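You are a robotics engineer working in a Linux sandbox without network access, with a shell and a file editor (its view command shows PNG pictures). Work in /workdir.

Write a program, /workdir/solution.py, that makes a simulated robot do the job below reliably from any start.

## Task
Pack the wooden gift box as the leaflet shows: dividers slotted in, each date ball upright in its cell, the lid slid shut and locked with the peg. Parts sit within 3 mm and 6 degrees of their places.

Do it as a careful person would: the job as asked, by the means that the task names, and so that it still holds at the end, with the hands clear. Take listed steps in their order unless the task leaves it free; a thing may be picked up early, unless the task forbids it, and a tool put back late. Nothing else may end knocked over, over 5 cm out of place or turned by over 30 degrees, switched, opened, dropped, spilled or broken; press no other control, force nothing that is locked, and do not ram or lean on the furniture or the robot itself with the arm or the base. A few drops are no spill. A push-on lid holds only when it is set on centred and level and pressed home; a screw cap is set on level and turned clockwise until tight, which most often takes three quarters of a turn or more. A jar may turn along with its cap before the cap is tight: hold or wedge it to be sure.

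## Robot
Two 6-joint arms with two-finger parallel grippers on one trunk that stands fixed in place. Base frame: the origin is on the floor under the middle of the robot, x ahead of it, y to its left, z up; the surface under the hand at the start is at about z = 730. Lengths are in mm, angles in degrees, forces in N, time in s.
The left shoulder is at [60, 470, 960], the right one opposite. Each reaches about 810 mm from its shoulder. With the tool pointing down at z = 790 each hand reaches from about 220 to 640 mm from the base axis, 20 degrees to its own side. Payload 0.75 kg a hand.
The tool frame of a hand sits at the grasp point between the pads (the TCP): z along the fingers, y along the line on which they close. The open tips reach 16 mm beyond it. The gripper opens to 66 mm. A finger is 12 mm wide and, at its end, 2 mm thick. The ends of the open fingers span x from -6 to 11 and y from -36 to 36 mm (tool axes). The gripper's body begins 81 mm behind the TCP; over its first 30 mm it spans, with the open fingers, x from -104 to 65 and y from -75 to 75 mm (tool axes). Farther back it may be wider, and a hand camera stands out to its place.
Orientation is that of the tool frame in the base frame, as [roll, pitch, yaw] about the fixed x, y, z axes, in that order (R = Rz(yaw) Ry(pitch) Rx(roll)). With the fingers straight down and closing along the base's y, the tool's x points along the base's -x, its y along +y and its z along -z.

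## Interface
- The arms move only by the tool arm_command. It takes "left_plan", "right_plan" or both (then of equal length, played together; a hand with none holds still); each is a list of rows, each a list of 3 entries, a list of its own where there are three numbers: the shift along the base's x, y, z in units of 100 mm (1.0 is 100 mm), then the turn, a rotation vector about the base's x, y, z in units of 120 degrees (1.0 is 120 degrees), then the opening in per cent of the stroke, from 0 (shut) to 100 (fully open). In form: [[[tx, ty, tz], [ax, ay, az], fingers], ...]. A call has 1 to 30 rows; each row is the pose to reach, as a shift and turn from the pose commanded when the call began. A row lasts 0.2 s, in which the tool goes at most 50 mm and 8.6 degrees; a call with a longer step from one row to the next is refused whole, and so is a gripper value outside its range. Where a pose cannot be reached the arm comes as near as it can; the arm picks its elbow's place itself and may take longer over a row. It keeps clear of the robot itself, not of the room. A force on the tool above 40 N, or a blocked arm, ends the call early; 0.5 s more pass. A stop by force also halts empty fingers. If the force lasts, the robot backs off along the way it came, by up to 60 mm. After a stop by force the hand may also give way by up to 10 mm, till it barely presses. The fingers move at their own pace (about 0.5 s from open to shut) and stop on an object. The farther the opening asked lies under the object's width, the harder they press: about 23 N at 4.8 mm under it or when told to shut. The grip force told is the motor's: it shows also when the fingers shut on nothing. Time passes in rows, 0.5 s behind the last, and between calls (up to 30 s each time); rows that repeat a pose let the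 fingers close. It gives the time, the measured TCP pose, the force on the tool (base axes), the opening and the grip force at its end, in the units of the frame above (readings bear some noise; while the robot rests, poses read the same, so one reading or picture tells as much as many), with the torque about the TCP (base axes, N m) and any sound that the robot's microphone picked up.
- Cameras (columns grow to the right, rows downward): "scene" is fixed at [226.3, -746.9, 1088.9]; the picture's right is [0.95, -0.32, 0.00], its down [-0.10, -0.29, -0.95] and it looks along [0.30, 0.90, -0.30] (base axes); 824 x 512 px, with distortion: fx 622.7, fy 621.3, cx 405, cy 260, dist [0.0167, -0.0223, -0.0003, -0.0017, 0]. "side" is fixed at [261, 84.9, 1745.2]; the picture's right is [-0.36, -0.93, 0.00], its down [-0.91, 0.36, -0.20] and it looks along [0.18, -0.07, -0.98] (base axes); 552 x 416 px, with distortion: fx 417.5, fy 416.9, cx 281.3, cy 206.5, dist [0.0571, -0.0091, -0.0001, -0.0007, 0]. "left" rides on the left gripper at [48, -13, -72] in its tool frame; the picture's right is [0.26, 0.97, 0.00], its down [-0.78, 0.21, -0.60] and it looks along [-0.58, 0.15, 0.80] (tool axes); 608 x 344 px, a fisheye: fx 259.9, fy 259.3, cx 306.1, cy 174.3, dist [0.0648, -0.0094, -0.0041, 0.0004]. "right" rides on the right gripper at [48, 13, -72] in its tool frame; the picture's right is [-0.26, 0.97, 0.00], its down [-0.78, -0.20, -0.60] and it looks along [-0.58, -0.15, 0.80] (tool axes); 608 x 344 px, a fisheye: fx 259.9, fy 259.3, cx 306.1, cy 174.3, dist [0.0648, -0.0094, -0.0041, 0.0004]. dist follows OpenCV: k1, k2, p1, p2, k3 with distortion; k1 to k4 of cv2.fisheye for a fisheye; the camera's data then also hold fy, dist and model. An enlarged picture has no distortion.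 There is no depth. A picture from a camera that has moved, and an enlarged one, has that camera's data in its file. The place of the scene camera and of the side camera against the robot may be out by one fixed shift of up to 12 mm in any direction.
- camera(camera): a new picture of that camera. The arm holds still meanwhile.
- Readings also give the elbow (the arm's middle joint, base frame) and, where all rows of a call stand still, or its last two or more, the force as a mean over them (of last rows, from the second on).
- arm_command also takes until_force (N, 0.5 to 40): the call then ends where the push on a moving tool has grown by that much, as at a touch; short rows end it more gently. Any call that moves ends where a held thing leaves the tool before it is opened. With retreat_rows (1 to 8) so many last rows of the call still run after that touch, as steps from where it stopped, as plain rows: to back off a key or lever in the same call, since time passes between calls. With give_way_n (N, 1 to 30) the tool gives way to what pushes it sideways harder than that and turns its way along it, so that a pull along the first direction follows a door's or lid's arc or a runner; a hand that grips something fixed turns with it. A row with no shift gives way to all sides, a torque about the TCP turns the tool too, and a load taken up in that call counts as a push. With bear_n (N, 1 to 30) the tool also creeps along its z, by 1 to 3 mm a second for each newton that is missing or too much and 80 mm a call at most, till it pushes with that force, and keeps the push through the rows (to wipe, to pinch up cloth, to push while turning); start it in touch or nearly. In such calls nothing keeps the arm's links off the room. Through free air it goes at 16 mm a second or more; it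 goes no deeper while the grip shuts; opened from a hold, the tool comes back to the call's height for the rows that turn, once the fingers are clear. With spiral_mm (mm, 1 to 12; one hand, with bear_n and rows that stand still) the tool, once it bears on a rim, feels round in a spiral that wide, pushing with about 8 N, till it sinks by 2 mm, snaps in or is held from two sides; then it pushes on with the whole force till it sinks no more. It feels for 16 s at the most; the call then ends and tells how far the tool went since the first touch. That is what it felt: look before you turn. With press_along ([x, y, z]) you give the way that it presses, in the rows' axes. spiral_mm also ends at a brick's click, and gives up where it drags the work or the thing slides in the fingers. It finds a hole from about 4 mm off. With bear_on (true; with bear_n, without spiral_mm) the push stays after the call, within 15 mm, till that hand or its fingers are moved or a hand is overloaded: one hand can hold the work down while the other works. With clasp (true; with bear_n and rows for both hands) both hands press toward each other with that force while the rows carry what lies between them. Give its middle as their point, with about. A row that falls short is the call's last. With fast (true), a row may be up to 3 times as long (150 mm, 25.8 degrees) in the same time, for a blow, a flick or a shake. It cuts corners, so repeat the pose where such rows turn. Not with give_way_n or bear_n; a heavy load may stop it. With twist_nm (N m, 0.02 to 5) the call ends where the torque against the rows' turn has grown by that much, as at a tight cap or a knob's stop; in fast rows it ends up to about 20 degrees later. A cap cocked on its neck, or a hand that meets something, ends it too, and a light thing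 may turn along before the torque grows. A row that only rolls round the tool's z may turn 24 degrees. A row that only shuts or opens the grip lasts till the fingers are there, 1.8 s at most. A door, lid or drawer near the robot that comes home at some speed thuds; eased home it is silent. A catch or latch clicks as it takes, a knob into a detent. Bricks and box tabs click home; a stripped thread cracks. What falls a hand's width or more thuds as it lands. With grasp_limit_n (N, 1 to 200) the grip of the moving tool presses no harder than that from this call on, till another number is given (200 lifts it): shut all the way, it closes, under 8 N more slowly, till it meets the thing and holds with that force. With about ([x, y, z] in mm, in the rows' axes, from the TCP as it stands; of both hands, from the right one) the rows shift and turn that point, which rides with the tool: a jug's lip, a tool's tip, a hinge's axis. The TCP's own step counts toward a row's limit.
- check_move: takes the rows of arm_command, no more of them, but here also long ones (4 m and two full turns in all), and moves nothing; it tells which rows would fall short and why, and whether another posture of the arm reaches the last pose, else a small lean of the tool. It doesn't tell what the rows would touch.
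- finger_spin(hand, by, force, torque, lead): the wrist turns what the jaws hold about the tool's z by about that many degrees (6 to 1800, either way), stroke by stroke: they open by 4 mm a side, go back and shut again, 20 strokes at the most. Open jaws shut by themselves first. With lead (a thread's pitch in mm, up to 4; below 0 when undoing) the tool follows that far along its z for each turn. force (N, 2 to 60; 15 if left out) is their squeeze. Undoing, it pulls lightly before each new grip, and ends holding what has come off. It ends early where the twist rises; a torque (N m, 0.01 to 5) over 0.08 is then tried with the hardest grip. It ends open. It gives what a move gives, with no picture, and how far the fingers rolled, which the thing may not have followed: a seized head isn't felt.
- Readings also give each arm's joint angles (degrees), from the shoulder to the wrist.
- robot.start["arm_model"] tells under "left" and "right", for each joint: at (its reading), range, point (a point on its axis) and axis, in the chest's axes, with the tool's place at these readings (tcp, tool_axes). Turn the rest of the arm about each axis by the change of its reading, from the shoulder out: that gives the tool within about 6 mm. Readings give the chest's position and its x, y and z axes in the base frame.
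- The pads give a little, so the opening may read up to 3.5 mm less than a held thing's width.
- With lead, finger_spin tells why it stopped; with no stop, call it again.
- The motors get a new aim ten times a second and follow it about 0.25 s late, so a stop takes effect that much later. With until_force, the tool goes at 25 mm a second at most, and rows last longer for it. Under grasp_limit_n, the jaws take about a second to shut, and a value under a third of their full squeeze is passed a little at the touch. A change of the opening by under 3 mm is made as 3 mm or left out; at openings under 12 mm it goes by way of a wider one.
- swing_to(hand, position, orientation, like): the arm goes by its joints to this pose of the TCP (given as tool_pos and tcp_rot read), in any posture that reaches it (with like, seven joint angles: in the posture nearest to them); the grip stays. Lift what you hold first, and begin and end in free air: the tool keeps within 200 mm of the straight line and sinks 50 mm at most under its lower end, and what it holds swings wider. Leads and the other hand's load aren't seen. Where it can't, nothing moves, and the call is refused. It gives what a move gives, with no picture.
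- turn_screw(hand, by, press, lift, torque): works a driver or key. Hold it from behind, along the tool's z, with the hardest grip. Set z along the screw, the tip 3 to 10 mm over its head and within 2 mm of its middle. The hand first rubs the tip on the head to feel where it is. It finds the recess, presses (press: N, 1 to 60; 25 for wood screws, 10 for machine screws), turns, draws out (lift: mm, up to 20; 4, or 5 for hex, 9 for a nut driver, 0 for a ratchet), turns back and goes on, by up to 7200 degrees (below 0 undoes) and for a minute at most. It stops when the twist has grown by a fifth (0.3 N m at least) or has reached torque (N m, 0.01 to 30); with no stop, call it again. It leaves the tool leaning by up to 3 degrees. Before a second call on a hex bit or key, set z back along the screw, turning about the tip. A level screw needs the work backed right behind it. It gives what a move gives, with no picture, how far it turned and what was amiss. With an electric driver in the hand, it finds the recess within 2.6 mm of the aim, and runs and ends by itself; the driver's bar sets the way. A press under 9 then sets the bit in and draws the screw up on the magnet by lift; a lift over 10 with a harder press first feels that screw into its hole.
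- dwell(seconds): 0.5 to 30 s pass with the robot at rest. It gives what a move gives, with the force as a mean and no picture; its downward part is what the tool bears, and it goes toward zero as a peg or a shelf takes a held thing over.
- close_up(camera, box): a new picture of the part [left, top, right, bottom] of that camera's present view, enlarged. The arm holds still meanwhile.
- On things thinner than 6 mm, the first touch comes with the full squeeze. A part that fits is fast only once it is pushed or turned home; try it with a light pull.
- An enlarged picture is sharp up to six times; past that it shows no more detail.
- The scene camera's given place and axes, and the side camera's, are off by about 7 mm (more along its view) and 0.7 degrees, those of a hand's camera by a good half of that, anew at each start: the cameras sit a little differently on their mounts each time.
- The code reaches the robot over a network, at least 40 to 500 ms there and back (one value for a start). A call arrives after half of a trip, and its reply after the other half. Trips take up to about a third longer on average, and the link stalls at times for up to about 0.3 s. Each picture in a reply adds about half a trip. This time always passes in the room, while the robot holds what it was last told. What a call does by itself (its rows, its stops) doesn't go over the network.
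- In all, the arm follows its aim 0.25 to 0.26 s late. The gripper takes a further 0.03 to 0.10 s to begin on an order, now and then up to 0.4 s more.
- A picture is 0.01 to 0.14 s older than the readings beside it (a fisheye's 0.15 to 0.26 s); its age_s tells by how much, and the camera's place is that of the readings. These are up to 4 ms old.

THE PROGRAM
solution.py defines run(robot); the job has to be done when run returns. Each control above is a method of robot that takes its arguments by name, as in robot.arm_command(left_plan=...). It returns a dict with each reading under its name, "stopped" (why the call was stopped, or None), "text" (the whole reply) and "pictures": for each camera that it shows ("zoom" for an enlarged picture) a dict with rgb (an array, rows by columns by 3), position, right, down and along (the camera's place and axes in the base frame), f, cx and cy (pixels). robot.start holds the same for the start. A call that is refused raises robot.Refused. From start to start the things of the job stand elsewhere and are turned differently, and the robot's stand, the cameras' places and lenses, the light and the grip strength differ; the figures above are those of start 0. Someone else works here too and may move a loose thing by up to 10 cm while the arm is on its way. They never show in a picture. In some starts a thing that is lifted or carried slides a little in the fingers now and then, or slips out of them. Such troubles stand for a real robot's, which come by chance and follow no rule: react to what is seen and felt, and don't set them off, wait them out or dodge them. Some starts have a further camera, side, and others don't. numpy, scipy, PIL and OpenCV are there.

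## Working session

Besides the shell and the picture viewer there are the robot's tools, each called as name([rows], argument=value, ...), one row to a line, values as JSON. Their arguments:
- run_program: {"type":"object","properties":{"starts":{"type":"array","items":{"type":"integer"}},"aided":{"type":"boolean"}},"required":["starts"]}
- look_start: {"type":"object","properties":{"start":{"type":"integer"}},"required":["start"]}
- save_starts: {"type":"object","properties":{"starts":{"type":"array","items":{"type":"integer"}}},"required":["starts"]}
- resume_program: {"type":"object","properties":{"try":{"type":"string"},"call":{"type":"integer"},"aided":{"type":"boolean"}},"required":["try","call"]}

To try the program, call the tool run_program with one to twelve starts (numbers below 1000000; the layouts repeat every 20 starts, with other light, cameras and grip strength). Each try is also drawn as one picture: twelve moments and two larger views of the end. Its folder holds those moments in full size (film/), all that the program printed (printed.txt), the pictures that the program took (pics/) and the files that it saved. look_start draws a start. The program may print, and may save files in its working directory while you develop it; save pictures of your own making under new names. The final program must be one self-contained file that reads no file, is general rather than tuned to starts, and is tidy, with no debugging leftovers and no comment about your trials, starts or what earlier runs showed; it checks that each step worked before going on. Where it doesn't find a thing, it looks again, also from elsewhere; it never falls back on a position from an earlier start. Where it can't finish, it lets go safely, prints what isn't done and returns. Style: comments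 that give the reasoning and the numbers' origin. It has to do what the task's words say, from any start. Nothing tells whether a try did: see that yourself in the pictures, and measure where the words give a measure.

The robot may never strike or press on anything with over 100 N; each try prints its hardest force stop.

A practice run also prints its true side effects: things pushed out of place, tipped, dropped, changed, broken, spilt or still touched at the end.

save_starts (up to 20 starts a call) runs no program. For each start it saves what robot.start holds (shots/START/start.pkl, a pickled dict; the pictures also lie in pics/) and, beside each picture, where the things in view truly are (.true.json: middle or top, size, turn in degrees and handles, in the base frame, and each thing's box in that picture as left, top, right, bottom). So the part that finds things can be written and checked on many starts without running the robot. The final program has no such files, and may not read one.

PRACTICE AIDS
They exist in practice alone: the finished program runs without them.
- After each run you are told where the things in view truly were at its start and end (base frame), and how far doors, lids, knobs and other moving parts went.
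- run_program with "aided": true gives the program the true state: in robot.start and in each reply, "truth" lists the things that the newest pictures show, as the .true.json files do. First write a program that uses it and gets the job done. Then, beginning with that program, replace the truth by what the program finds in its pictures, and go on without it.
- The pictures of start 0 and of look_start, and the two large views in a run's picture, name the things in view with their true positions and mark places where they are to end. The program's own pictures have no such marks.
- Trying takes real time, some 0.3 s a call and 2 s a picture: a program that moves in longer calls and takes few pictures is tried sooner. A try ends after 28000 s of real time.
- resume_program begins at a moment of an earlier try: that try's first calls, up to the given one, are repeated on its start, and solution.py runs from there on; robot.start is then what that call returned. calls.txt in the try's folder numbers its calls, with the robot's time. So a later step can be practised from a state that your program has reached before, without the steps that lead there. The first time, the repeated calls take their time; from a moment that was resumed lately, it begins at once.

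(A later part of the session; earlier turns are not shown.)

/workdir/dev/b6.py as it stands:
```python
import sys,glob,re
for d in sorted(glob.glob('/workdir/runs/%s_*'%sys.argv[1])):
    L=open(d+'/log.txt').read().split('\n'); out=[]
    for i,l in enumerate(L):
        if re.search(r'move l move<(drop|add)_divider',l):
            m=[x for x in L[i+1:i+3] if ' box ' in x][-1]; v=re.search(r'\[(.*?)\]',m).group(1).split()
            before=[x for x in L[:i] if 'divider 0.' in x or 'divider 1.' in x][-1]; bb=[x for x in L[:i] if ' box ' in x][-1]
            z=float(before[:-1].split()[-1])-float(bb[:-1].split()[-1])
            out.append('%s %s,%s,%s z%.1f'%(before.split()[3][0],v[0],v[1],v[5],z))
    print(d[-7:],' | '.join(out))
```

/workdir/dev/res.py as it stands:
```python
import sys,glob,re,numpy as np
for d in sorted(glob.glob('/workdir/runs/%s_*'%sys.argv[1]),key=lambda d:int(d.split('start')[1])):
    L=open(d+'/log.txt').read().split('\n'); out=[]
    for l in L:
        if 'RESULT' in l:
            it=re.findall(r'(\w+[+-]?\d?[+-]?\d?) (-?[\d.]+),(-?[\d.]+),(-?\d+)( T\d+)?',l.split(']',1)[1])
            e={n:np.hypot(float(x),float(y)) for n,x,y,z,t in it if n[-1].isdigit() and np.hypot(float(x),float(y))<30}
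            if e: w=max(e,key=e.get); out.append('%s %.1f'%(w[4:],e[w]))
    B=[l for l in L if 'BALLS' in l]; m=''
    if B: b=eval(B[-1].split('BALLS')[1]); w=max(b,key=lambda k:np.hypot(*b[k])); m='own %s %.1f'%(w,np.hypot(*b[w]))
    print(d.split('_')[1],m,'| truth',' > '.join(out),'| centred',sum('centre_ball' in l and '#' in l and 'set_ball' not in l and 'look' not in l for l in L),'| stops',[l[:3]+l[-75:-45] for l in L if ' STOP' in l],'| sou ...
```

run_program(starts=[21,22,23,24,25,26,27,28,29,30,31,32], aided=true)

```text
start 21: the program ran to its end; ended at 1031 s after 618 calls; force stops 0; side effects: none; picture: runs/028_start21/film.png
truly, at the start (base frame, mm): wooden gift box middle [535.0, 36.0, 757.0], turned -88.0 degrees; long divider middle [397.0, 274.0, 752.0], turned -89.0 degrees; short divider middle [333.0, 273.0, 752.0], turned -89.0 degrees; long divider middle [429.0, 274.0, 752.0], turned -89.0 degrees; short divider middle [365.0, 273.0, 752.0], turned -89.0 degrees; coconut date ball middle [443.0, -145.0, 756.0], turned -88.0 degrees; coconut date ball middle [445.0, -215.0, 756.0], turned -88.0 degrees; coconut date ball middle [447.0, -285.0, 756.0], turned -88.0 degrees; pistachio date ball middle [518.0, -143.0, 756.0], turned -88.0 degrees; pistachio date ball middle [520.0, -213.0, 756.0], turned -88.0 degrees; pistachio date ball middle [522.0, -283.0, 756.0], turned -88.0 degrees; cocoa date ball middle [593.0, -141.0, 756.0], turned -88.0 degrees; cocoa date ball middle [595.0, -211.0, 756.0], turned -88.0 degrees; cocoa date ball middle [597.0, -281.0, 756.0], turned -88.0 degrees; sliding window lid middle [548.0, 276.0, 757.0], turned -89.0 degrees; brass peg middle [382.0, -302.0, 760.0],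 turned -88.0 degrees
truly, at the end (base frame, mm): wooden gift box middle [375.0, 22.0, 757.0], turned -91.0 degrees; long divider middle [349.0, 20.0, 748.0], turned -91.0 degrees; short divider middle [375.0, 50.0, 748.0], turned -1.0 degrees; long divider middle [402.0, 20.0, 748.0], turned -91.0 degrees; short divider middle [375.0, -9.0, 748.0], turned -1.0 degrees; coconut date ball middle [321.0, -39.0, 752.0], turned -91.0 degrees; coconut date ball middle [375.0, 19.0, 752.0], turned -123.0 degrees; coconut date ball middle [428.0, 78.0, 752.0], turned -128.0 degrees; pistachio date ball middle [428.0, 19.0, 752.0], turned -126.0 degrees; pistachio date ball middle [375.0, -39.0, 752.0], turned -29.0 degrees; pistachio date ball middle [323.0, 79.0, 752.0], turned -90.0 degrees; cocoa date ball middle [377.0, 80.0, 752.0], turned -92.0 degrees; cocoa date ball middle [323.0, 20.0, 752.0], turned -115.0 degrees; cocoa date ball middle [429.0, -40.0, 752.0], turned -148.0 degrees; sliding window lid middle [375.0, 25.0, 783.0], turned -91.0 degrees; brass peg middle [324.0, 118.0, 784.0], turned -101.0 degrees
Trouble with a short divider: the box isn't seen where it should be.
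Trouble with a cocoa ball: the cocoa ball doesn't stand between the fingers.

start 22: the program ran to its end; ended at 846 s after 568 calls; force stops 0; side effects: none; picture: runs/028_start22/film.png
truly, at the start (base frame, mm): wooden gift box middle [505.0, 56.0, 757.0], turned -91.0 degrees; long divider middle [403.0, 330.0, 752.0], turned -93.0 degrees; short divider middle [339.0, 333.0, 752.0], turned -93.0 degrees; long divider middle [435.0, 328.0, 752.0], turned -93.0 degrees; short divider middle [371.0, 331.0, 752.0], turned -93.0 degrees; coconut date ball middle [448.0, -138.0, 756.0], turned -92.0 degrees; coconut date ball middle [446.0, -208.0, 756.0], turned -92.0 degrees; coconut date ball middle [443.0, -278.0, 756.0], turned -92.0 degrees; pistachio date ball middle [523.0, -141.0, 756.0], turned -92.0 degrees; pistachio date ball middle [520.0, -211.0, 756.0], turned -92.0 degrees; pistachio date ball middle [518.0, -281.0, 756.0], turned -92.0 degrees; cocoa date ball middle [598.0, -144.0, 756.0], turned -92.0 degrees; cocoa date ball middle [595.0, -214.0, 756.0], turned -92.0 degrees; cocoa date ball middle [593.0, -284.0, 756.0], turned -92.0 degrees; sliding window lid middle [554.0, 322.0, 757.0], turned -93.0 degrees; brass peg middle [377.0, -291.0, 760.0], turned -92.0 degrees
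truly, at the end (base frame, mm): wooden gift box middle [387.0, 24.0, 757.0], turned -90.0 degrees; long divider middle [414.0, 22.0, 748.0], turned -90.0 degrees; short divider middle [387.0, 51.0, 748.0], turned 0.0 degrees; long divider middle [360.0, 22.0, 748.0], turned -90.0 degrees; short divider middle [387.0, -8.0, 748.0], turned 0.0 degrees; coconut date ball middle [334.0, -38.0, 752.0], turned -93.0 degrees; coconut date ball middle [388.0, 21.0, 752.0], turned -128.0 degrees; coconut date ball middle [440.0, 81.0, 752.0], turned -89.0 degrees; pistachio date ball middle [442.0, 22.0, 752.0], turned -139.0 degrees; pistachio date ball middle [387.0, -37.0, 752.0], turned -34.0 degrees; pistachio date ball middle [334.0, 80.0, 752.0], turned -105.0 degrees; cocoa date ball middle [386.0, 81.0, 752.0], turned -89.0 degrees; cocoa date ball middle [335.0, 20.0, 752.0], turned -118.0 degrees; cocoa date ball middle [441.0, -38.0, 752.0], turned -152.0 degrees; sliding window lid middle [387.0, 27.0, 783.0], turned -90.0 degrees; brass peg middle [334.0, 119.0, 784.0], turned -103.0 degrees

start 23: the program ran to its end; ended at 888 s after 602 calls; force stops 0; side effects: none; picture: runs/028_start23/film.png
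truly, at the start (base frame, mm): wooden gift box middle [479.0, 50.0, 757.0], turned -89.0 degrees; long divider middle [419.0, 290.0, 752.0], turned -90.0 degrees; short divider middle [355.0, 290.0, 752.0], turned -90.0 degrees; long divider middle [451.0, 290.0, 752.0], turned -90.0 degrees; short divider middle [387.0, 290.0, 752.0], turned -90.0 degrees; coconut date ball middle [448.0, -135.0, 756.0], turned -90.0 degrees; coconut date ball middle [448.0, -205.0, 756.0], turned -90.0 degrees; coconut date ball middle [448.0, -275.0, 756.0], turned -90.0 degrees; pistachio date ball middle [523.0, -135.0, 756.0], turned -90.0 degrees; pistachio date ball middle [523.0, -205.0, 756.0], turned -90.0 degrees; pistachio date ball middle [523.0, -275.0, 756.0], turned -90.0 degrees; cocoa date ball middle [598.0, -135.0, 756.0], turned -90.0 degrees; cocoa date ball middle [598.0, -205.0, 756.0], turned -90.0 degrees; cocoa date ball middle [598.0, -275.0, 756.0], turned -90.0 degrees; sliding window lid middle [570.0, 290.0, 757.0], turned -90.0 degrees; brass peg middle [383.0, -291.0, 760.0], turned -90.0 degrees
truly, at the end (base frame, mm): wooden gift box middle [384.0, 28.0, 757.0], turned -90.0 degrees; long divider middle [358.0, 26.0, 748.0], turned -90.0 degrees; short divider middle [384.0, -3.0, 748.0], turned 0.0 degrees; long divider middle [411.0, 26.0, 748.0], turned -90.0 degrees; short divider middle [384.0, 55.0, 748.0], turned 0.0 degrees; coconut date ball middle [332.0, -33.0, 752.0], turned -92.0 degrees; coconut date ball middle [385.0, 26.0, 752.0], turned -125.0 degrees; coconut date ball middle [438.0, 86.0, 752.0], turned -86.0 degrees; pistachio date ball middle [438.0, 27.0, 752.0], turned -136.0 degrees; pistachio date ball middle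 [385.0, -34.0, 752.0], turned -30.0 degrees; pistachio date ball middle [331.0, 86.0, 752.0], turned -93.0 degrees; cocoa date ball middle [384.0, 85.0, 752.0], turned -82.0 degrees; cocoa date ball middle [332.0, 26.0, 752.0], turned -116.0 degrees; cocoa date ball middle [437.0, -32.0, 752.0], turned -108.0 degrees; sliding window lid middle [384.0, 32.0, 783.0], turned -90.0 degrees; brass peg middle [331.0, 124.0, 784.0], turned -99.0 degrees

start 24: the program ran to its end; ended at 1008 s after 571 calls; force stops 0; side effects: none; picture: runs/028_start24/film.png
truly, at the start (base frame, mm): wooden gift box middle [535.0, 20.0, 757.0], turned -100.0 degrees; long divider middle [403.0, 321.0, 752.0], turned -95.0 degrees; short divider middle [340.0, 327.0, 752.0], turned -95.0 degrees; long divider middle [435.0, 318.0, 752.0], turned -95.0 degrees; short divider middle [372.0, 324.0, 752.0], turned -95.0 degrees; coconut date ball middle [431.0, -159.0, 756.0], turned -89.0 degrees; coconut date ball middle [432.0, -229.0, 756.0], turned -89.0 degrees; coconut date ball middle [434.0, -298.0, 756.0], turned -89.0 degrees; pistachio date ball middle [506.0, -157.0, 756.0], turned -89.0 degrees; pistachio date ball middle [507.0, -227.0, 756.0], turned -89.0 degrees; pistachio date ball middle [509.0, -297.0, 756.0], turned -89.0 degrees; cocoa date ball middle [581.0, -156.0, 756.0], turned -89.0 degrees; cocoa date ball middle [582.0, -226.0, 756.0], turned -89.0 degrees; cocoa date ball middle [584.0, -296.0, 756.0], turned -89.0 degrees; sliding window lid middle [554.0, 307.0, 757.0], turned -95.0 degrees; brass peg middle [369.0, -315.0, 760.0], turned -89.0 degrees
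truly, at the end (base frame, mm): wooden gift box middle [377.0, 32.0, 757.0], turned -94.0 degrees; long divider middle [404.0, 28.0, 748.0], turned -94.0 degrees; short divider middle [380.0, 60.0, 748.0], turned -4.0 degrees; long divider middle [351.0, 32.0, 748.0], turned -94.0 degrees; short divider middle [375.0, 0.0, 748.0], turned -4.0 degrees; coconut date ball middle [320.0, -25.0, 752.0], turned -94.0 degrees; coconut date ball middle [378.0, 29.0, 752.0], turned -127.0 degrees; coconut date ball middle [435.0, 84.0, 752.0], turned -88.0 degrees; pistachio date ball middle [431.0, 26.0, 752.0], turned -139.0 degrees; pistachio date ball middle [373.0, -30.0, 752.0], turned -33.0 degrees; pistachio date ball middle [328.0, 93.0, 752.0], turned -95.0 degrees; cocoa date ball middle [381.0, 88.0, 752.0], turned -75.0 degrees; cocoa date ball middle [323.0, 33.0, 752.0], turned -119.0 degrees; cocoa date ball middle [426.0, -33.0, 752.0], turned -152.0 degrees; sliding window lid middle [389.0, 170.0, 782.0], turned -95.0 degrees; brass peg middle [369.0, -315.0, 760.0], turned -89.0 degrees
Trouble with shutting the lid: the lid isn't seen in its grooves.
Trouble with shutting the lid: the lid isn't seen in its grooves.
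Trouble with shutting the lid: the lid isn't seen in its grooves.
Trouble with shutting the lid: the lid isn't seen in its grooves.
Trouble with shutting the lid: the lid isn't seen in its grooves.
Not done from 18 shutting the lid

start 25: the program ran to its end; ended at 655 s after 456 calls; force stops 0; side effects: none; picture: runs/028_start25/film.png
truly, at the start (base frame, mm): wooden gift box middle [537.0, 49.0, 757.0], turned -80.0 degrees; long divider middle [411.0, 308.0, 752.0], turned -88.0 degrees; short divider middle [347.0, 306.0, 752.0], turned -88.0 degrees; long divider middle [443.0, 309.0, 752.0], turned -88.0 degrees; short divider middle [379.0, 307.0, 752.0], turned -88.0 degrees; coconut date ball middle [445.0, -146.0, 756.0], turned -93.0 degrees; coconut date ball middle [442.0, -216.0, 756.0], turned -93.0 degrees; coconut date ball middle [439.0, -286.0, 756.0], turned -93.0 degrees; pistachio date ball middle [520.0, -150.0, 756.0], turned -93.0 degrees; pistachio date ball middle [517.0, -219.0, 756.0], turned -93.0 degrees; pistachio date ball middle [514.0, -289.0, 756.0], turned -93.0 degrees; cocoa date ball middle [595.0, -153.0, 756.0], turned -93.0 degrees; cocoa date ball middle [592.0, -223.0, 756.0], turned -93.0 degrees; cocoa date ball middle [589.0, -293.0, 756.0], turned -93.0 degrees; sliding window lid middle [562.0, 313.0, 757.0], turned -88.0 degrees; brass peg middle [373.0, -298.0, 760.0], turned -93.0 degrees
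truly, at the end (base frame, mm): wooden gift box middle [389.0, 16.0, 757.0], turned -92.0 degrees; long divider middle [415.0, 12.0, 749.0], turned -91.0 degrees; short divider middle [388.0, -17.0, 762.0], turned -2.0 degrees; long divider middle [363.0, 14.0, 748.0], turned -92.0 degrees; short divider middle [379.0, 307.0, 752.0], turned -88.0 degrees; coconut date ball middle [445.0, -146.0, 756.0], turned -93.0 degrees; coconut date ball middle [442.0, -216.0, 756.0], turned -93.0 degrees; coconut date ball middle [439.0, -286.0, 756.0], turned -93.0 degrees; pistachio date ball middle [520.0, -149.0, 756.0], turned -93.0 degrees; pistachio date ball middle [517.0, -219.0, 756.0], turned -93.0 degrees; pistachio date ball middle [514.0, -289.0, 756.0], turned -93.0 degrees; cocoa date ball middle [595.0, -153.0, 756.0], turned -93.0 degrees; cocoa date ball middle [592.0, -223.0, 756.0], turned -93.0 degrees; cocoa date ball middle [589.0, -293.0, 756.0], turned -93.0 degrees; sliding window lid middle [562.0, 313.0, 757.0], turned -88.0 degrees; brass peg middle [373.0, -298.0, 760.0], turned -93.0 degrees
Trouble with a short divider: the divider doesn't drop into its slots.
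Trouble with a short divider: the short divider isn't seen where it should be.
Trouble with a short divider: the divider doesn't drop into its slots.
Trouble with a short divider: the short divider isn't seen where it should be.
Trouble with a short divider: the divider isn't home.
Not done from 4 a short divider

start 26: the program ran to its end; ended at 935 s after 620 calls; force stops 0; side effects: none; picture: runs/028_start26/film.png
truly, at the start (base frame, mm): wooden gift box middle [495.0, 45.0, 757.0], turned -104.0 degrees; long divider middle [408.0, 321.0, 752.0], turned -93.0 degrees; short divider middle [344.0, 324.0, 752.0], turned -93.0 degrees; long divider middle [440.0, 319.0, 752.0], turned -93.0 degrees; short divider middle [376.0, 322.0, 752.0], turned -93.0 degrees; coconut date ball middle [455.0, -156.0, 756.0], turned -88.0 degrees; coconut date ball middle [458.0, -226.0, 756.0], turned -88.0 degrees; coconut date ball middle [460.0, -296.0, 756.0], turned -88.0 degrees; pistachio date ball middle [530.0, -154.0, 756.0], turned -88.0 degrees; pistachio date ball middle [533.0, -224.0, 756.0], turned -88.0 degrees; pistachio date ball middle [535.0, -294.0, 756.0], turned -88.0 degrees; cocoa date ball middle [605.0, -151.0, 756.0], turned -88.0 degrees; cocoa date ball middle [608.0, -221.0, 756.0], turned -88.0 degrees; cocoa date ball middle [610.0, -291.0, 756.0], turned -88.0 degrees; sliding window lid middle [559.0, 312.0, 757.0], turned -93.0 degrees; brass peg middle [396.0, -314.0, 760.0], turned -88.0 degrees
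truly, at the end (base frame, mm): wooden gift box middle [378.0, 27.0, 757.0], turned -89.0 degrees; long divider middle [404.0, 25.0, 748.0], turned -89.0 degrees; short divider middle [378.0, -5.0, 748.0], turned 1.0 degrees; long divider middle [352.0, 24.0, 748.0], turned -89.0 degrees; short divider middle [378.0, 54.0, 748.0], turned 1.0 degrees; coconut date ball middle [326.0, -36.0, 752.0], turned -88.0 degrees; coconut date ball middle [379.0, 25.0, 752.0], turned -120.0 degrees; coconut date ball middle [430.0, 83.0, 752.0], turned -83.0 degrees; pistachio date ball middle [431.0, 25.0, 752.0], turned -133.0 degrees; pistachio date ball middle [379.0, -34.0, 752.0], turned -24.0 degrees; pistachio date ball middle [325.0, 83.0, 752.0], turned -86.0 degrees; cocoa date ball middle [377.0, 84.0, 752.0], turned -79.0 degrees; cocoa date ball middle [327.0, 24.0, 752.0], turned -113.0 degrees; cocoa date ball middle [432.0, -34.0, 752.0], turned -145.0 degrees; sliding window lid middle [378.0, 30.0, 783.0], turned -89.0 degrees; brass peg middle [324.0, 121.0, 784.0], turned -88.0 degrees

start 27: the program ran to its end; ended at 984 s after 534 calls; force stops 0; side effects: none; picture: runs/028_start27/film.png
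truly, at the start (base frame, mm): wooden gift box middle [497.0, 41.0, 757.0], turned -97.0 degrees; long divider middle [408.0, 309.0, 752.0], turned -96.0 degrees; short divider middle [344.0, 316.0, 752.0], turned -96.0 degrees; long divider middle [439.0, 306.0, 752.0], turned -96.0 degrees; short divider middle [376.0, 313.0, 752.0], turned -96.0 degrees; coconut date ball middle [438.0, -137.0, 756.0], turned -90.0 degrees; coconut date ball middle [437.0, -207.0, 756.0], turned -90.0 degrees; coconut date ball middle [437.0, -277.0, 756.0], turned -90.0 degrees; pistachio date ball middle [513.0, -138.0, 756.0], turned -90.0 degrees; pistachio date ball middle [512.0, -208.0, 756.0], turned -90.0 degrees; pistachio date ball middle [512.0, -278.0, 756.0], turned -90.0 degrees; cocoa date ball middle [588.0, -139.0, 756.0], turned -90.0 degrees; cocoa date ball middle [587.0, -209.0, 756.0], turned -90.0 degrees; cocoa date ball middle [587.0, -279.0, 756.0], turned -90.0 degrees; sliding window lid middle [558.0, 294.0, 757.0], turned -96.0 degrees; brass peg middle [371.0, -292.0, 760.0], turned -90.0 degrees
truly, at the end (base frame, mm): wooden gift box middle [378.0, 25.0, 757.0], turned -90.0 degrees; long divider middle [405.0, 23.0, 748.0], turned -90.0 degrees; short divider middle [378.0, -7.0, 748.0], turned 0.0 degrees; long divider middle [352.0, 22.0, 748.0], turned -90.0 degrees; short divider middle [378.0, 52.0, 748.0], turned 0.0 degrees; coconut date ball middle [327.0, -36.0, 752.0], turned -94.0 degrees; coconut date ball middle [378.0, 22.0, 752.0], turned -125.0 degrees; coconut date ball middle [432.0, 83.0, 752.0], turned -87.0 degrees; pistachio date ball middle [431.0, 22.0, 752.0], turned -135.0 degrees; pistachio date ball middle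 [379.0, -36.0, 752.0], turned -31.0 degrees; pistachio date ball middle [324.0, 81.0, 752.0], turned -103.0 degrees; cocoa date ball middle [379.0, 82.0, 752.0], turned -83.0 degrees; cocoa date ball middle [324.0, 23.0, 752.0], turned -116.0 degrees; cocoa date ball middle [432.0, -36.0, 752.0], turned -110.0 degrees; sliding window lid middle [378.0, 28.0, 783.0], turned -89.0 degrees; brass peg middle [324.0, 120.0, 784.0], turned -107.0 degrees

start 28: the program ran to its end; ended at 825 s after 590 calls; force stops 0; side effects: none; picture: runs/028_start28/film.png
truly, at the start (base frame, mm): wooden gift box middle [532.0, 29.0, 757.0], turned -95.0 degrees; long divider middle [410.0, 294.0, 752.0], turned -96.0 degrees; short divider middle [347.0, 301.0, 752.0], turned -96.0 degrees; long divider middle [442.0, 291.0, 752.0], turned -96.0 degrees; short divider middle [378.0, 298.0, 752.0], turned -96.0 degrees; coconut date ball middle [418.0, -158.0, 756.0], turned -86.0 degrees; coconut date ball middle [424.0, -228.0, 756.0], turned -86.0 degrees; coconut date ball middle [429.0, -298.0, 756.0], turned -86.0 degrees; pistachio date ball middle [493.0, -152.0, 756.0], turned -86.0 degrees; pistachio date ball middle [499.0, -222.0, 756.0], turned -86.0 degrees; pistachio date ball middle [504.0, -292.0, 756.0], turned -86.0 degrees; cocoa date ball middle [568.0, -146.0, 756.0], turned -86.0 degrees; cocoa date ball middle [573.0, -216.0, 756.0], turned -86.0 degrees; cocoa date ball middle [579.0, -286.0, 756.0], turned -86.0 degrees; sliding window lid middle [561.0, 279.0, 757.0], turned -96.0 degrees; brass peg middle [366.0, -318.0, 760.0], turned -86.0 degrees
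truly, at the end (base frame, mm): wooden gift box middle [377.0, 31.0, 757.0], turned -89.0 degrees; long divider middle [351.0, 28.0, 748.0], turned -89.0 degrees; short divider middle [378.0, 0.0, 748.0], turned 1.0 degrees; long divider middle [404.0, 29.0, 748.0], turned -89.0 degrees; short divider middle [376.0, 58.0, 748.0], turned 1.0 degrees; coconut date ball middle [326.0, -30.0, 752.0], turned -86.0 degrees; coconut date ball middle [378.0, 29.0, 752.0], turned -118.0 degrees; coconut date ball middle [430.0, 90.0, 752.0], turned -79.0 degrees; pistachio date ball middle [431.0, 30.0, 752.0], turned -131.0 degrees; pistachio date ball middle [378.0, -31.0, 752.0], turned -24.0 degrees; pistachio date ball middle [323.0, 88.0, 752.0], turned -86.0 degrees; cocoa date ball middle [376.0, 88.0, 752.0], turned -77.0 degrees; cocoa date ball middle [324.0, 26.0, 752.0], turned -110.0 degrees; cocoa date ball middle [433.0, -29.0, 752.0], turned -145.0 degrees; sliding window lid middle [377.0, 34.0, 783.0], turned -88.0 degrees; brass peg middle [322.0, 126.0, 784.0], turned -86.0 degrees

start 29: the program ran to its end; ended at 1162 s after 648 calls; force stops 0; side effects: none; picture: runs/028_start29/film.png
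truly, at the start (base frame, mm): wooden gift box middle [474.0, 68.0, 757.0], turned -94.0 degrees; long divider middle [402.0, 326.0, 752.0], turned -93.0 degrees; short divider middle [338.0, 329.0, 752.0], turned -93.0 degrees; long divider middle [434.0, 324.0, 752.0], turned -93.0 degrees; short divider middle [370.0, 327.0, 752.0], turned -93.0 degrees; coconut date ball middle [438.0, -146.0, 756.0], turned -88.0 degrees; coconut date ball middle [440.0, -216.0, 756.0], turned -88.0 degrees; coconut date ball middle [442.0, -286.0, 756.0], turned -88.0 degrees; pistachio date ball middle [513.0, -144.0, 756.0], turned -88.0 degrees; pistachio date ball middle [515.0, -214.0, 756.0], turned -88.0 degrees; pistachio date ball middle [517.0, -284.0, 756.0], turned -88.0 degrees; cocoa date ball middle [588.0, -142.0, 756.0], turned -88.0 degrees; cocoa date ball middle [590.0, -212.0, 756.0], turned -88.0 degrees; cocoa date ball middle [592.0, -282.0, 756.0], turned -88.0 degrees; sliding window lid middle [552.0, 318.0, 757.0], turned -93.0 degrees; brass peg middle [377.0, -303.0, 760.0], turned -88.0 degrees
truly, at the end (base frame, mm): wooden gift box middle [380.0, 25.0, 757.0], turned -90.0 degrees; long divider middle [407.0, 22.0, 748.0], turned -90.0 degrees; short divider middle [380.0, 52.0, 748.0], turned 0.0 degrees; long divider middle [354.0, 22.0, 748.0], turned -90.0 degrees; short divider middle [380.0, -8.0, 748.0], turned 0.0 degrees; coconut date ball middle [328.0, -35.0, 752.0], turned -90.0 degrees; coconut date ball middle [381.0, 22.0, 752.0], turned -123.0 degrees; coconut date ball middle [434.0, 82.0, 752.0], turned -90.0 degrees; pistachio date ball middle [433.0, 23.0, 752.0], turned -135.0 degrees; pistachio date ball middle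 [380.0, -37.0, 752.0], turned -28.0 degrees; pistachio date ball middle [328.0, 82.0, 752.0], turned -99.0 degrees; cocoa date ball middle [380.0, 81.0, 752.0], turned -80.0 degrees; cocoa date ball middle [329.0, 22.0, 752.0], turned -115.0 degrees; cocoa date ball middle [434.0, -36.0, 752.0], turned -148.0 degrees; sliding window lid middle [380.0, 28.0, 783.0], turned -90.0 degrees; brass peg middle [327.0, 120.0, 784.0], turned -102.0 degrees
Trouble with a coconut ball: the coconut ball isn't seen where it should be.

start 30: the program ran to its end; ended at 910 s after 580 calls; force stops 0; side effects: none; picture: runs/028_start30/film.png
truly, at the start (base frame, mm): wooden gift box middle [537.0, 31.0, 757.0], turned -93.0 degrees; long divider middle [408.0, 307.0, 752.0], turned -89.0 degrees; short divider middle [344.0, 306.0, 752.0], turned -89.0 degrees; long divider middle [440.0, 307.0, 752.0], turned -89.0 degrees; short divider middle [376.0, 306.0, 752.0], turned -89.0 degrees; coconut date ball middle [450.0, -134.0, 756.0], turned -92.0 degrees; coconut date ball middle [448.0, -204.0, 756.0], turned -92.0 degrees; coconut date ball middle [446.0, -274.0, 756.0], turned -92.0 degrees; pistachio date ball middle [525.0, -136.0, 756.0], turned -92.0 degrees; pistachio date ball middle [523.0, -206.0, 756.0], turned -92.0 degrees; pistachio date ball middle [521.0, -276.0, 756.0], turned -92.0 degrees; cocoa date ball middle [600.0, -138.0, 756.0], turned -92.0 degrees; cocoa date ball middle [598.0, -208.0, 756.0], turned -92.0 degrees; cocoa date ball middle [596.0, -278.0, 756.0], turned -92.0 degrees; sliding window lid middle [559.0, 309.0, 757.0], turned -89.0 degrees; brass peg middle [380.0, -287.0, 760.0], turned -92.0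 degrees
truly, at the end (base frame, mm): wooden gift box middle [376.0, 13.0, 757.0], turned -93.0 degrees; long divider middle [403.0, 9.0, 748.0], turned -93.0 degrees; short divider middle [375.0, -19.0, 748.0], turned -3.0 degrees; long divider middle [350.0, 12.0, 748.0], turned -93.0 degrees; short divider middle [378.0, 40.0, 748.0], turned -3.0 degrees; coconut date ball middle [320.0, -45.0, 752.0], turned -97.0 degrees; coconut date ball middle [377.0, 11.0, 752.0], turned -131.0 degrees; coconut date ball middle [434.0, 68.0, 752.0], turned -92.0 degrees; pistachio date ball middle [430.0, 7.0, 752.0], turned -141.0 degrees; pistachio date ball middle [374.0, -48.0, 752.0], turned -35.0 degrees; pistachio date ball middle [326.0, 73.0, 752.0], turned -107.0 degrees; cocoa date ball middle [380.0, 70.0, 752.0], turned -86.0 degrees; cocoa date ball middle [323.0, 13.0, 752.0], turned -121.0 degrees; cocoa date ball middle [426.0, -51.0, 752.0], turned -154.0 degrees; sliding window lid middle [376.0, 16.0, 783.0], turned -93.0 degrees; brass peg middle [329.0, 112.0, 784.0], turned -110.0 degrees
Trouble with a cocoa ball: the cocoa ball doesn't stand between the fingers.

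start 31: the program ran to its end; ended at 905 s after 524 calls; force stops 0; side effects: none; picture: runs/028_start31/film.png
truly, at the start (base frame, mm): wooden gift box middle [479.0, 31.0, 757.0], turned -81.0 degrees; long divider middle [410.0, 318.0, 752.0], turned -92.0 degrees; short divider middle [346.0, 319.0, 752.0], turned -92.0 degrees; long divider middle [442.0, 317.0, 752.0], turned -92.0 degrees; short divider middle [378.0, 319.0, 752.0], turned -92.0 degrees; coconut date ball middle [449.0, -156.0, 756.0], turned -90.0 degrees; coconut date ball middle [449.0, -226.0, 756.0], turned -90.0 degrees; coconut date ball middle [449.0, -296.0, 756.0], turned -90.0 degrees; pistachio date ball middle [524.0, -156.0, 756.0], turned -90.0 degrees; pistachio date ball middle [524.0, -226.0, 756.0], turned -90.0 degrees; pistachio date ball middle [524.0, -296.0, 756.0], turned -90.0 degrees; cocoa date ball middle [599.0, -156.0, 756.0], turned -90.0 degrees; cocoa date ball middle [599.0, -226.0, 756.0], turned -90.0 degrees; cocoa date ball middle [599.0, -296.0, 756.0], turned -90.0 degrees; sliding window lid middle [561.0, 314.0, 757.0], turned -92.0 degrees; brass peg middle [384.0, -311.0, 760.0], turned -90.0 degrees
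truly, at the end (base frame, mm): wooden gift box middle [375.0, 36.0, 757.0], turned -89.0 degrees; long divider middle [401.0, 34.0, 748.0], turned -89.0 degrees; short divider middle [375.0, 4.0, 748.0], turned 1.0 degrees; long divider middle [349.0, 33.0, 748.0], turned -89.0 degrees; short divider middle [374.0, 63.0, 748.0], turned 1.0 degrees; coconut date ball middle [323.0, -26.0, 752.0], turned -88.0 degrees; coconut date ball middle [375.0, 32.0, 752.0], turned -121.0 degrees; coconut date ball middle [426.0, 94.0, 752.0], turned -83.0 degrees; pistachio date ball middle [428.0, 35.0, 752.0], turned -133.0 degrees; pistachio date ball middle [377.0, -25.0, 752.0], turned -26.0 degrees; pistachio date ball middle [320.0, 92.0, 752.0], turned -88.0 degrees; cocoa date ball middle [375.0, 93.0, 752.0], turned -79.0 degrees; cocoa date ball middle [322.0, 33.0, 752.0], turned -113.0 degrees; cocoa date ball middle [430.0, -24.0, 752.0], turned -146.0 degrees; sliding window lid middle [375.0, 39.0, 783.0], turned -89.0 degrees; brass peg middle [320.0, 130.0, 784.0], turned -90.0 degrees

start 32: the program ran to its end; ended at 1027 s after 704 calls; force stops 0; side effects: none; picture: runs/028_start32/film.png
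truly, at the start (base frame, mm): wooden gift box middle [530.0, 31.0, 757.0], turned -92.0 degrees; long divider middle [411.0, 268.0, 752.0], turned -89.0 degrees; short divider middle [347.0, 267.0, 752.0], turned -89.0 degrees; long divider middle [443.0, 269.0, 752.0], turned -89.0 degrees; short divider middle [379.0, 268.0, 752.0], turned -89.0 degrees; coconut date ball middle [450.0, -142.0, 756.0], turned -93.0 degrees; coconut date ball middle [447.0, -212.0, 756.0], turned -93.0 degrees; coconut date ball middle [444.0, -282.0, 756.0], turned -93.0 degrees; pistachio date ball middle [525.0, -146.0, 756.0], turned -93.0 degrees; pistachio date ball middle [522.0, -215.0, 756.0], turned -93.0 degrees; pistachio date ball middle [519.0, -285.0, 756.0], turned -93.0 degrees; cocoa date ball middle [600.0, -149.0, 756.0], turned -93.0 degrees; cocoa date ball middle [597.0, -219.0, 756.0], turned -93.0 degrees; cocoa date ball middle [594.0, -289.0, 756.0], turned -93.0 degrees; sliding window lid middle [562.0, 271.0, 757.0], turned -89.0 degrees; brass peg middle [378.0, -294.0, 760.0], turned -93.0 degrees
truly, at the end (base frame, mm): wooden gift box middle [372.0, 28.0, 757.0], turned -90.0 degrees; long divider middle [398.0, 25.0, 748.0], turned -90.0 degrees; short divider middle [372.0, 55.0, 748.0], turned 0.0 degrees; long divider middle [345.0, 25.0, 748.0], turned -90.0 degrees; short divider middle [372.0, -4.0, 748.0], turned 0.0 degrees; coconut date ball middle [319.0, -35.0, 752.0], turned -93.0 degrees; coconut date ball middle [373.0, 26.0, 752.0], turned -129.0 degrees; coconut date ball middle [425.0, 85.0, 752.0], turned -88.0 degrees; pistachio date ball middle [424.0, 25.0, 752.0], turned -131.0 degrees; pistachio date ball middle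 [372.0, -34.0, 752.0], turned -31.0 degrees; pistachio date ball middle [317.0, 84.0, 752.0], turned -113.0 degrees; cocoa date ball middle [373.0, 85.0, 752.0], turned -83.0 degrees; cocoa date ball middle [320.0, 25.0, 752.0], turned -117.0 degrees; cocoa date ball middle [426.0, -33.0, 752.0], turned -150.0 degrees; sliding window lid middle [372.0, 31.0, 783.0], turned -90.0 degrees; brass peg middle [318.0, 123.0, 784.0], turned -98.0 degrees
Trouble with entering the lid: the fingers didn't get the lid.
Trouble with entering the lid: the fingers didn't get the lid.
```

```bash
cd /workdir && python3 dev/res.py 028; python3 dev/a24.py 028; python3 dev/b6.py 028; grep -n "STEP 18" -A48 runs/028_start24/log.txt | cut -c1-170
```

```text
start21 own (-1, 0) 1.4 | truth +1-1 2.2 > +1-1 2.2 | centred 0 | stops [] | sounds 0
start22 own (-1, 0) 1.6 | truth -1+0 1.8 > +1+0 2.1 | centred 1 | stops [] | sounds 0
start23 own (-1, 1) 1.5 | truth +1-1 1.5 > +1+1 1.8 | centred 3 | stops [] | sounds 0
start24 own (-1, 1) 1.5 | truth -1+0 1.6 > +1+1 1.3 | centred 0 | stops [] | sounds 0
start25  | truth +3-3 29.4 | centred 0 | stops [] | sounds 0
start26 own (0, -1) 1.6 | truth +0+1 2.1 > -1+0 2.0 | centred 3 | stops [] | sounds 0
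start27 own (1, 1) 1.2 | truth +1+1 1.5 > -1-1 2.1 | centred 2 | stops [] | sounds 0
start28 own (-1, 1) 1.5 | truth -1+0 1.6 > +1-1 2.0 | centred 2 | stops [] | sounds 0
start29 own (-1, 0) 1.7 | truth -1+0 2.1 > -1+0 2.1 | centred 4 | stops [] | sounds 0
start30 own (1, 1) 1.6 | truth +1+1 1.8 > +1+1 2.5 | centred 0 | stops [] | sounds 0
start31 own (-1, 1) 1.7 | truth +0+1 2.1 > +0+0 1.5 | centred 0 | stops [] | sounds 0
start32 own (-1, 1) 1.6 | truth +0+0 2.1 > -1+1 2.1 | centred 2 | stops [] | sounds 0
_start21 worst true 1.6
_start22 worst true 1.9
_start23 worst true 1.4
_start24 worst true 1.7
_start26 worst true 1.7
_start27 worst true 1.6
_start28 worst true 1.4
_start29 worst true 1.9
_start30 worst true 2.0
_start31 worst true 1.6
_start32 worst true 1.7
(-1, -1) true [ 0.3 -0. ] true-own [0.1 0.3] sd [0.3 0.4]
(-1, 0) true [ 0.4 -0.5] true-own [ 0.1 -0. ] sd [0.2 0.3]
(-1, 1) true [-0.4  0.1] true-own [ 0.3 -0.3] sd [0.4 0.3]
(0, -1) true [ 0.4 -0. ] true-own [-0.2 -0.4] sd [0.5 0.3]
(0, 0) true [ 0.6 -0.2] true-own [0.3 0. ] sd [0.4 0.2]
(0, 1) true [0.1 0.3] true-own [ 0.1 -0.3] sd [0.2 0.3]
(1, -1) true [0.7 0.3] true-own [ 0.4 -0. ] sd [0.4 0.4]
(1, 0) true [0.1 0.2] true-own [0.2 0.8] sd [0.5 0.7]
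(1, 1) true [0.2 0.5] true-own [-0.2  0.5] sd [0.3 0.4]
start21 l 0.1,-0.3,-0. z33.4 | l 0.4,0.5,-0.1 z35.6 | s -0.3,-0.7,-0.9 z33.7 | s -0.,0.4,0.1 z34.6 | s -0.2,0.1,-0.1 z34.9
start22 l 0.7,0.3,0.1 z34.8 | l 0.4,0.4,0. z33.8 | s 0.5,0.,0.1 z33.9 | s 0.1,0.3,-0. z33.1
start23 l 0.1,0.1,-0. z33.7 | l 0.1,-0.1,-0.2 z34.6 | s 0.3,0.4,0. z35.1 | s -1.1,1.1,-0.7 z34.2
start24 l 0.9,-0.6,0.1 z34.1 | l 0.1,0.3,-0.2 z34.8 | s -0.,0.5,-0. z35.7 | s -3.7,0.9,-5.5 z35.8
start25 l 0.4,0.3,0.1 z36.1 | l 0.3,0.5,0.2 z32.7 | s 4.8,-2.3,-5.4 z32.4 | s 2.7,1.3,-3.8 z34.5 | s 0.5,1.,-3.4 z35.0 | s -0.1,-0.2,0.1 z36.5
start26 l 0.2,0.2,0.1 z35.4 | l 0.2,0.,-0.1 z35.3 | s -0.3,-0.3,0.3 z33.9 | s 0.1,0.4,-0. z34.9
start27 l 0.6,0.1,-0.1 z35.0 | l 0.7,-0.1,-0.1 z34.2 | s 0.,0.1,-0.1 z33.9 | s -0.1,0.6,0. z35.2
start28 l 0.4,0.7,0.1 z36.1 | l 0.3,0.4,-0. z35.8 | s 0.4,0.3,-0. z33.6 | s -0.2,0.4,-0. z34.9
start29 l 0.6,-0.,0.1 z33.7 | l 0.9,0.4,-0.1 z33.9 | s 0.4,0.3,-0. z35.5 | s 0.6,1.1,-0.7 z32.8
start30 l 0.2,0.,0. z32.8 | l -0.,0.4,-0.2 z33.2 | s -0.1,0.6,-0.1 z35.8 | s -0.1,0.9,-0.3 z33.8
start31 l 0.5,0.1,0. z34.6 | l -0.,-0.,0. z33.6 | s -0.7,0.3,-0.7 z33.2 | s -0.2,0.5,0. z36.5
start32 l -0.2,-0.5,-0.4 z35.8 | l 0.3,-0.,-0.2 z35.6 | s -1.2,0.,-0.1 z33.6 | s -0.5,0.4,-0.3 z34.1
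725:505 STEP 18 shutting the lid t=876
726-506   move r move<see_lid [369.4  -0.2 867.7] by 23.0 miss [0.9 0.6 2.1] F [-0.7 -0.6 -1.7]
727-507 #362 see_lid<shut_lid box 0.79 1359 [ 1.8  1.1  2.4  0.1  0.4 -0.1] @ [372.6  30.2 730. ]
728-507 #363 see_lid<shut_lid lid 0.50 204 [ 1.3  2.8 -0.9 -0.3 -0.   0.1] @ [384.1 167.5 729.5]
729-507 #364 see_lid<shut_lid lid 0.37 100 [ 1.   0.4 -0.3 -0.2  0.   0.1] @ [382.6 151.2 730. ]
730-507 #365 see_lid<shut_lid lid 0.35 141 [ 1.3  0.4 -1.1 -0.3  0.1  0.2] @ [385.  179.1 729.3]
731-507 #366 see_lid<shut_lid lid 0.32 88 [ 0.6  0.   0.4 -0.1 -0.   0.2] @ [381.1 136.9 730.6]
732-507 #367 see_lid<shut_lid lid 0.24 110 [ 1.5  2.5 -1.4 -0.2  0.1  0.1] @ [386.3 195.2 729. ]
733-507 #368 see_lid<shut_lid lid 0.38 161 [ 0.7 -2.   0.4 -0.  -0.1  0.2] @ [380.  120.9 730.6]
734-507 #369 see_lid<shut_lid lid 0.25 117 [ 1.6 -2.4 -1.7 -0.3  0.1  0.2] @ [387.1 204.2 728.7]
735-507 #370 see_lid<shut_lid lid 0.27 119 [ 0.9 -3.   0.1 -0.2  0.1  0.1] @ [379.2 105.9 730.3]
736-507 #371 see_lid<shut_lid lid 0.15 70 [ 0.7  2.7  0.6 -0.2  0.   0.2] @ [378.4  97.6 730.7]
737-507 #372 see_lid<shut_lid lid 0.14 70 [ 0.9 -0.4  0.6 -0.2 -0.   0.2] @ [377.2  80.6 730.7]
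738-507 #373 see_lid<shut_lid lid 0.19 113 [ 0.9  1.5  0.6 -0.2  0.1  0.1] @ [376.3  68.5 730.7]
739-507 #374 see_lid<shut_lid lid 0.12 57 [ 1.   0.   0.8 -0.2 -0.   0.3] @ [375.3  53.1 730.8]
740-507 #375 see_lid<shut_lid lid 0.14 69 [ 1.1 -1.3  0.9 -0.2 -0.   0.2] @ [374.3  37.8 730.8]
741-507 #376 see_lid<shut_lid lid 0.12 53 [ 1.1  0.   0.9 -0.2 -0.   0.2] @ [373.3  25.1 730.9]
742-507 PRINT Trouble with shutting the lid: the lid isn't seen in its grooves.
743-508 TRUTHS [('wooden gift box', [377.0, 32.0, 757.0], -94.0, 0), ('long divider', [404.0, 28.0, 748.0], -94.0, 0), ('short divider', [380.0, 60.0, 748.0], -4.0, 0), (
744-509   move l move<rise [393.7 264.3 865. ] by 19.2 miss [ 0.3 -0.6  0.5] F [ 4.2 -1.8 -1.5]
745-510 grip right 66.0 -> 65.5 0.0
746-513   move l move<search [400. 138. 910.] by 215.6 miss [-1.  -0.6 -1.5] F [ 2.1 -3.   0. ]
747-514 #377 find<search box 0.87 1539 [ 0.8  1.7 -0.3 -0.6  0.  -0.2] @ [373.5  31.9 729.6]
748-515 grip left 66.0 -> 65.9 0.1
749-516 grip right 66.0 -> 65.5 0.0
750-519   move r move<see_lid [372.3   2.9 869.8] by 272.4 miss [-1.2 -1.2 -0.7] F [-0.9 -1.5 -1. ]
751-520 #378 see_lid<shut_lid box 0.79 1372 [-0.8 -2.1  0.1  0.1  0.3  0.2] @ [372.6  29.8 729.7]
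752-520 #379 see_lid<shut_lid lid 0.47 178 [-0.6  3.1 -0.   0.2 -0.3 -0.2] @ [382.3 167.6 729.9]
753-520 #380 see_lid<shut_lid lid 0.36 98 [ 0.5  0.   0.4 -0.1 -0.   0.2] @ [382.1 150.5 730.3]
754-520 #381 see_lid<shut_lid lid 0.36 133 [ 0.4 -0.6  0.2 -0.2 -0.   0.3] @ [384.  177.8 730.2]
755-520 #382 see_lid<shut_lid lid 0.32 88 [ 0.6  1.1  0.4 -0.1  0.   0.2] @ [381.2 137.5 730.3]
756-520 #383 see_lid<shut_lid lid 0.22 91 [ 0.1  3.5  0.5 -0.1 -0.   0.3] @ [385.1 195.9 730.5]
757-520 #384 see_lid<shut_lid lid 0.36 160 [ 0.6 -1.8  0.5 -0.  -0.1  0.2] @ [380.  120.8 730.3]
758-520 #385 see_lid<shut_lid lid 0.21 95 [ 1.2 -3.9 -1.2 -0.2  0.1  0.2] @ [386.7 202.3 728.8]
759-520 #386 see_lid<shut_lid lid 0.22 97 [ 0.7 -2.5  0.4 -0.1  0.   0.2] @ [379.  106.1 730.2]
760-520 #387 see_lid<shut_lid lid 0.14 66 [ 0.8  1.4  0.5 -0.2  0.   0.2] @ [378.3  96.  730.3]
761-520 #388 see_lid<shut_lid lid 0.14 67 [ 0.8  3.7  0.7 -0.2 -0.   0.3] @ [377.5  84.3 730.4]
762-520 #389 see_lid<shut_lid lid 0.24 159 [ 1.   1.7  0.5 -0.4  0.2  0.1] @ [376.5  68.4 730.2]
763-520 #390 see_lid<shut_lid lid 0.11 55 [ 1.   3.5  0.7 -0.2 -0.   0.3] @ [375.6  56.1 730.4]
764-520 #391 see_lid<shut_lid lid 0.10 48 [ 1.1  0.   0.7 -0.2 -0.   0.2] @ [374.4  38.8 730.4]
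765-520 #392 see_lid<shut_lid lid 0.08 34 [ 1.1 -0.3  0.7 -0.1 -0.   0.2] @ [373.3  24.5 730.4]
766-520 PRINT Trouble with shutting the lid: the lid isn't seen in its grooves.
767-521 TRUTHS [('wooden gift box', [377.0, 32.0, 757.0], -94.0, 0), ('long divider', [404.0, 28.0, 748.0], -94.0, 0), ('short divider', [380.0, 60.0, 748.0], -4.0, 0), (
768-522 grip left 66.0 -> 65.9 0.1
769-523 grip right 66.0 -> 65.5 0.0
770-526   move l move<search [400. 138. 910.] by 216.2 miss [-2.4 -0.3  0.7] F [ 0.3 -1.8 -0.1]
771-527 #393 find<search box 0.89 1563 [ 0.2  2.3 -0.1 -0.5  0.1 -0.3] @ [373.   32.1 729.6]
772-528 grip left 66.0 -> 65.9 0.0
773-529 grip right 66.0 -> 65.5 0.0
```

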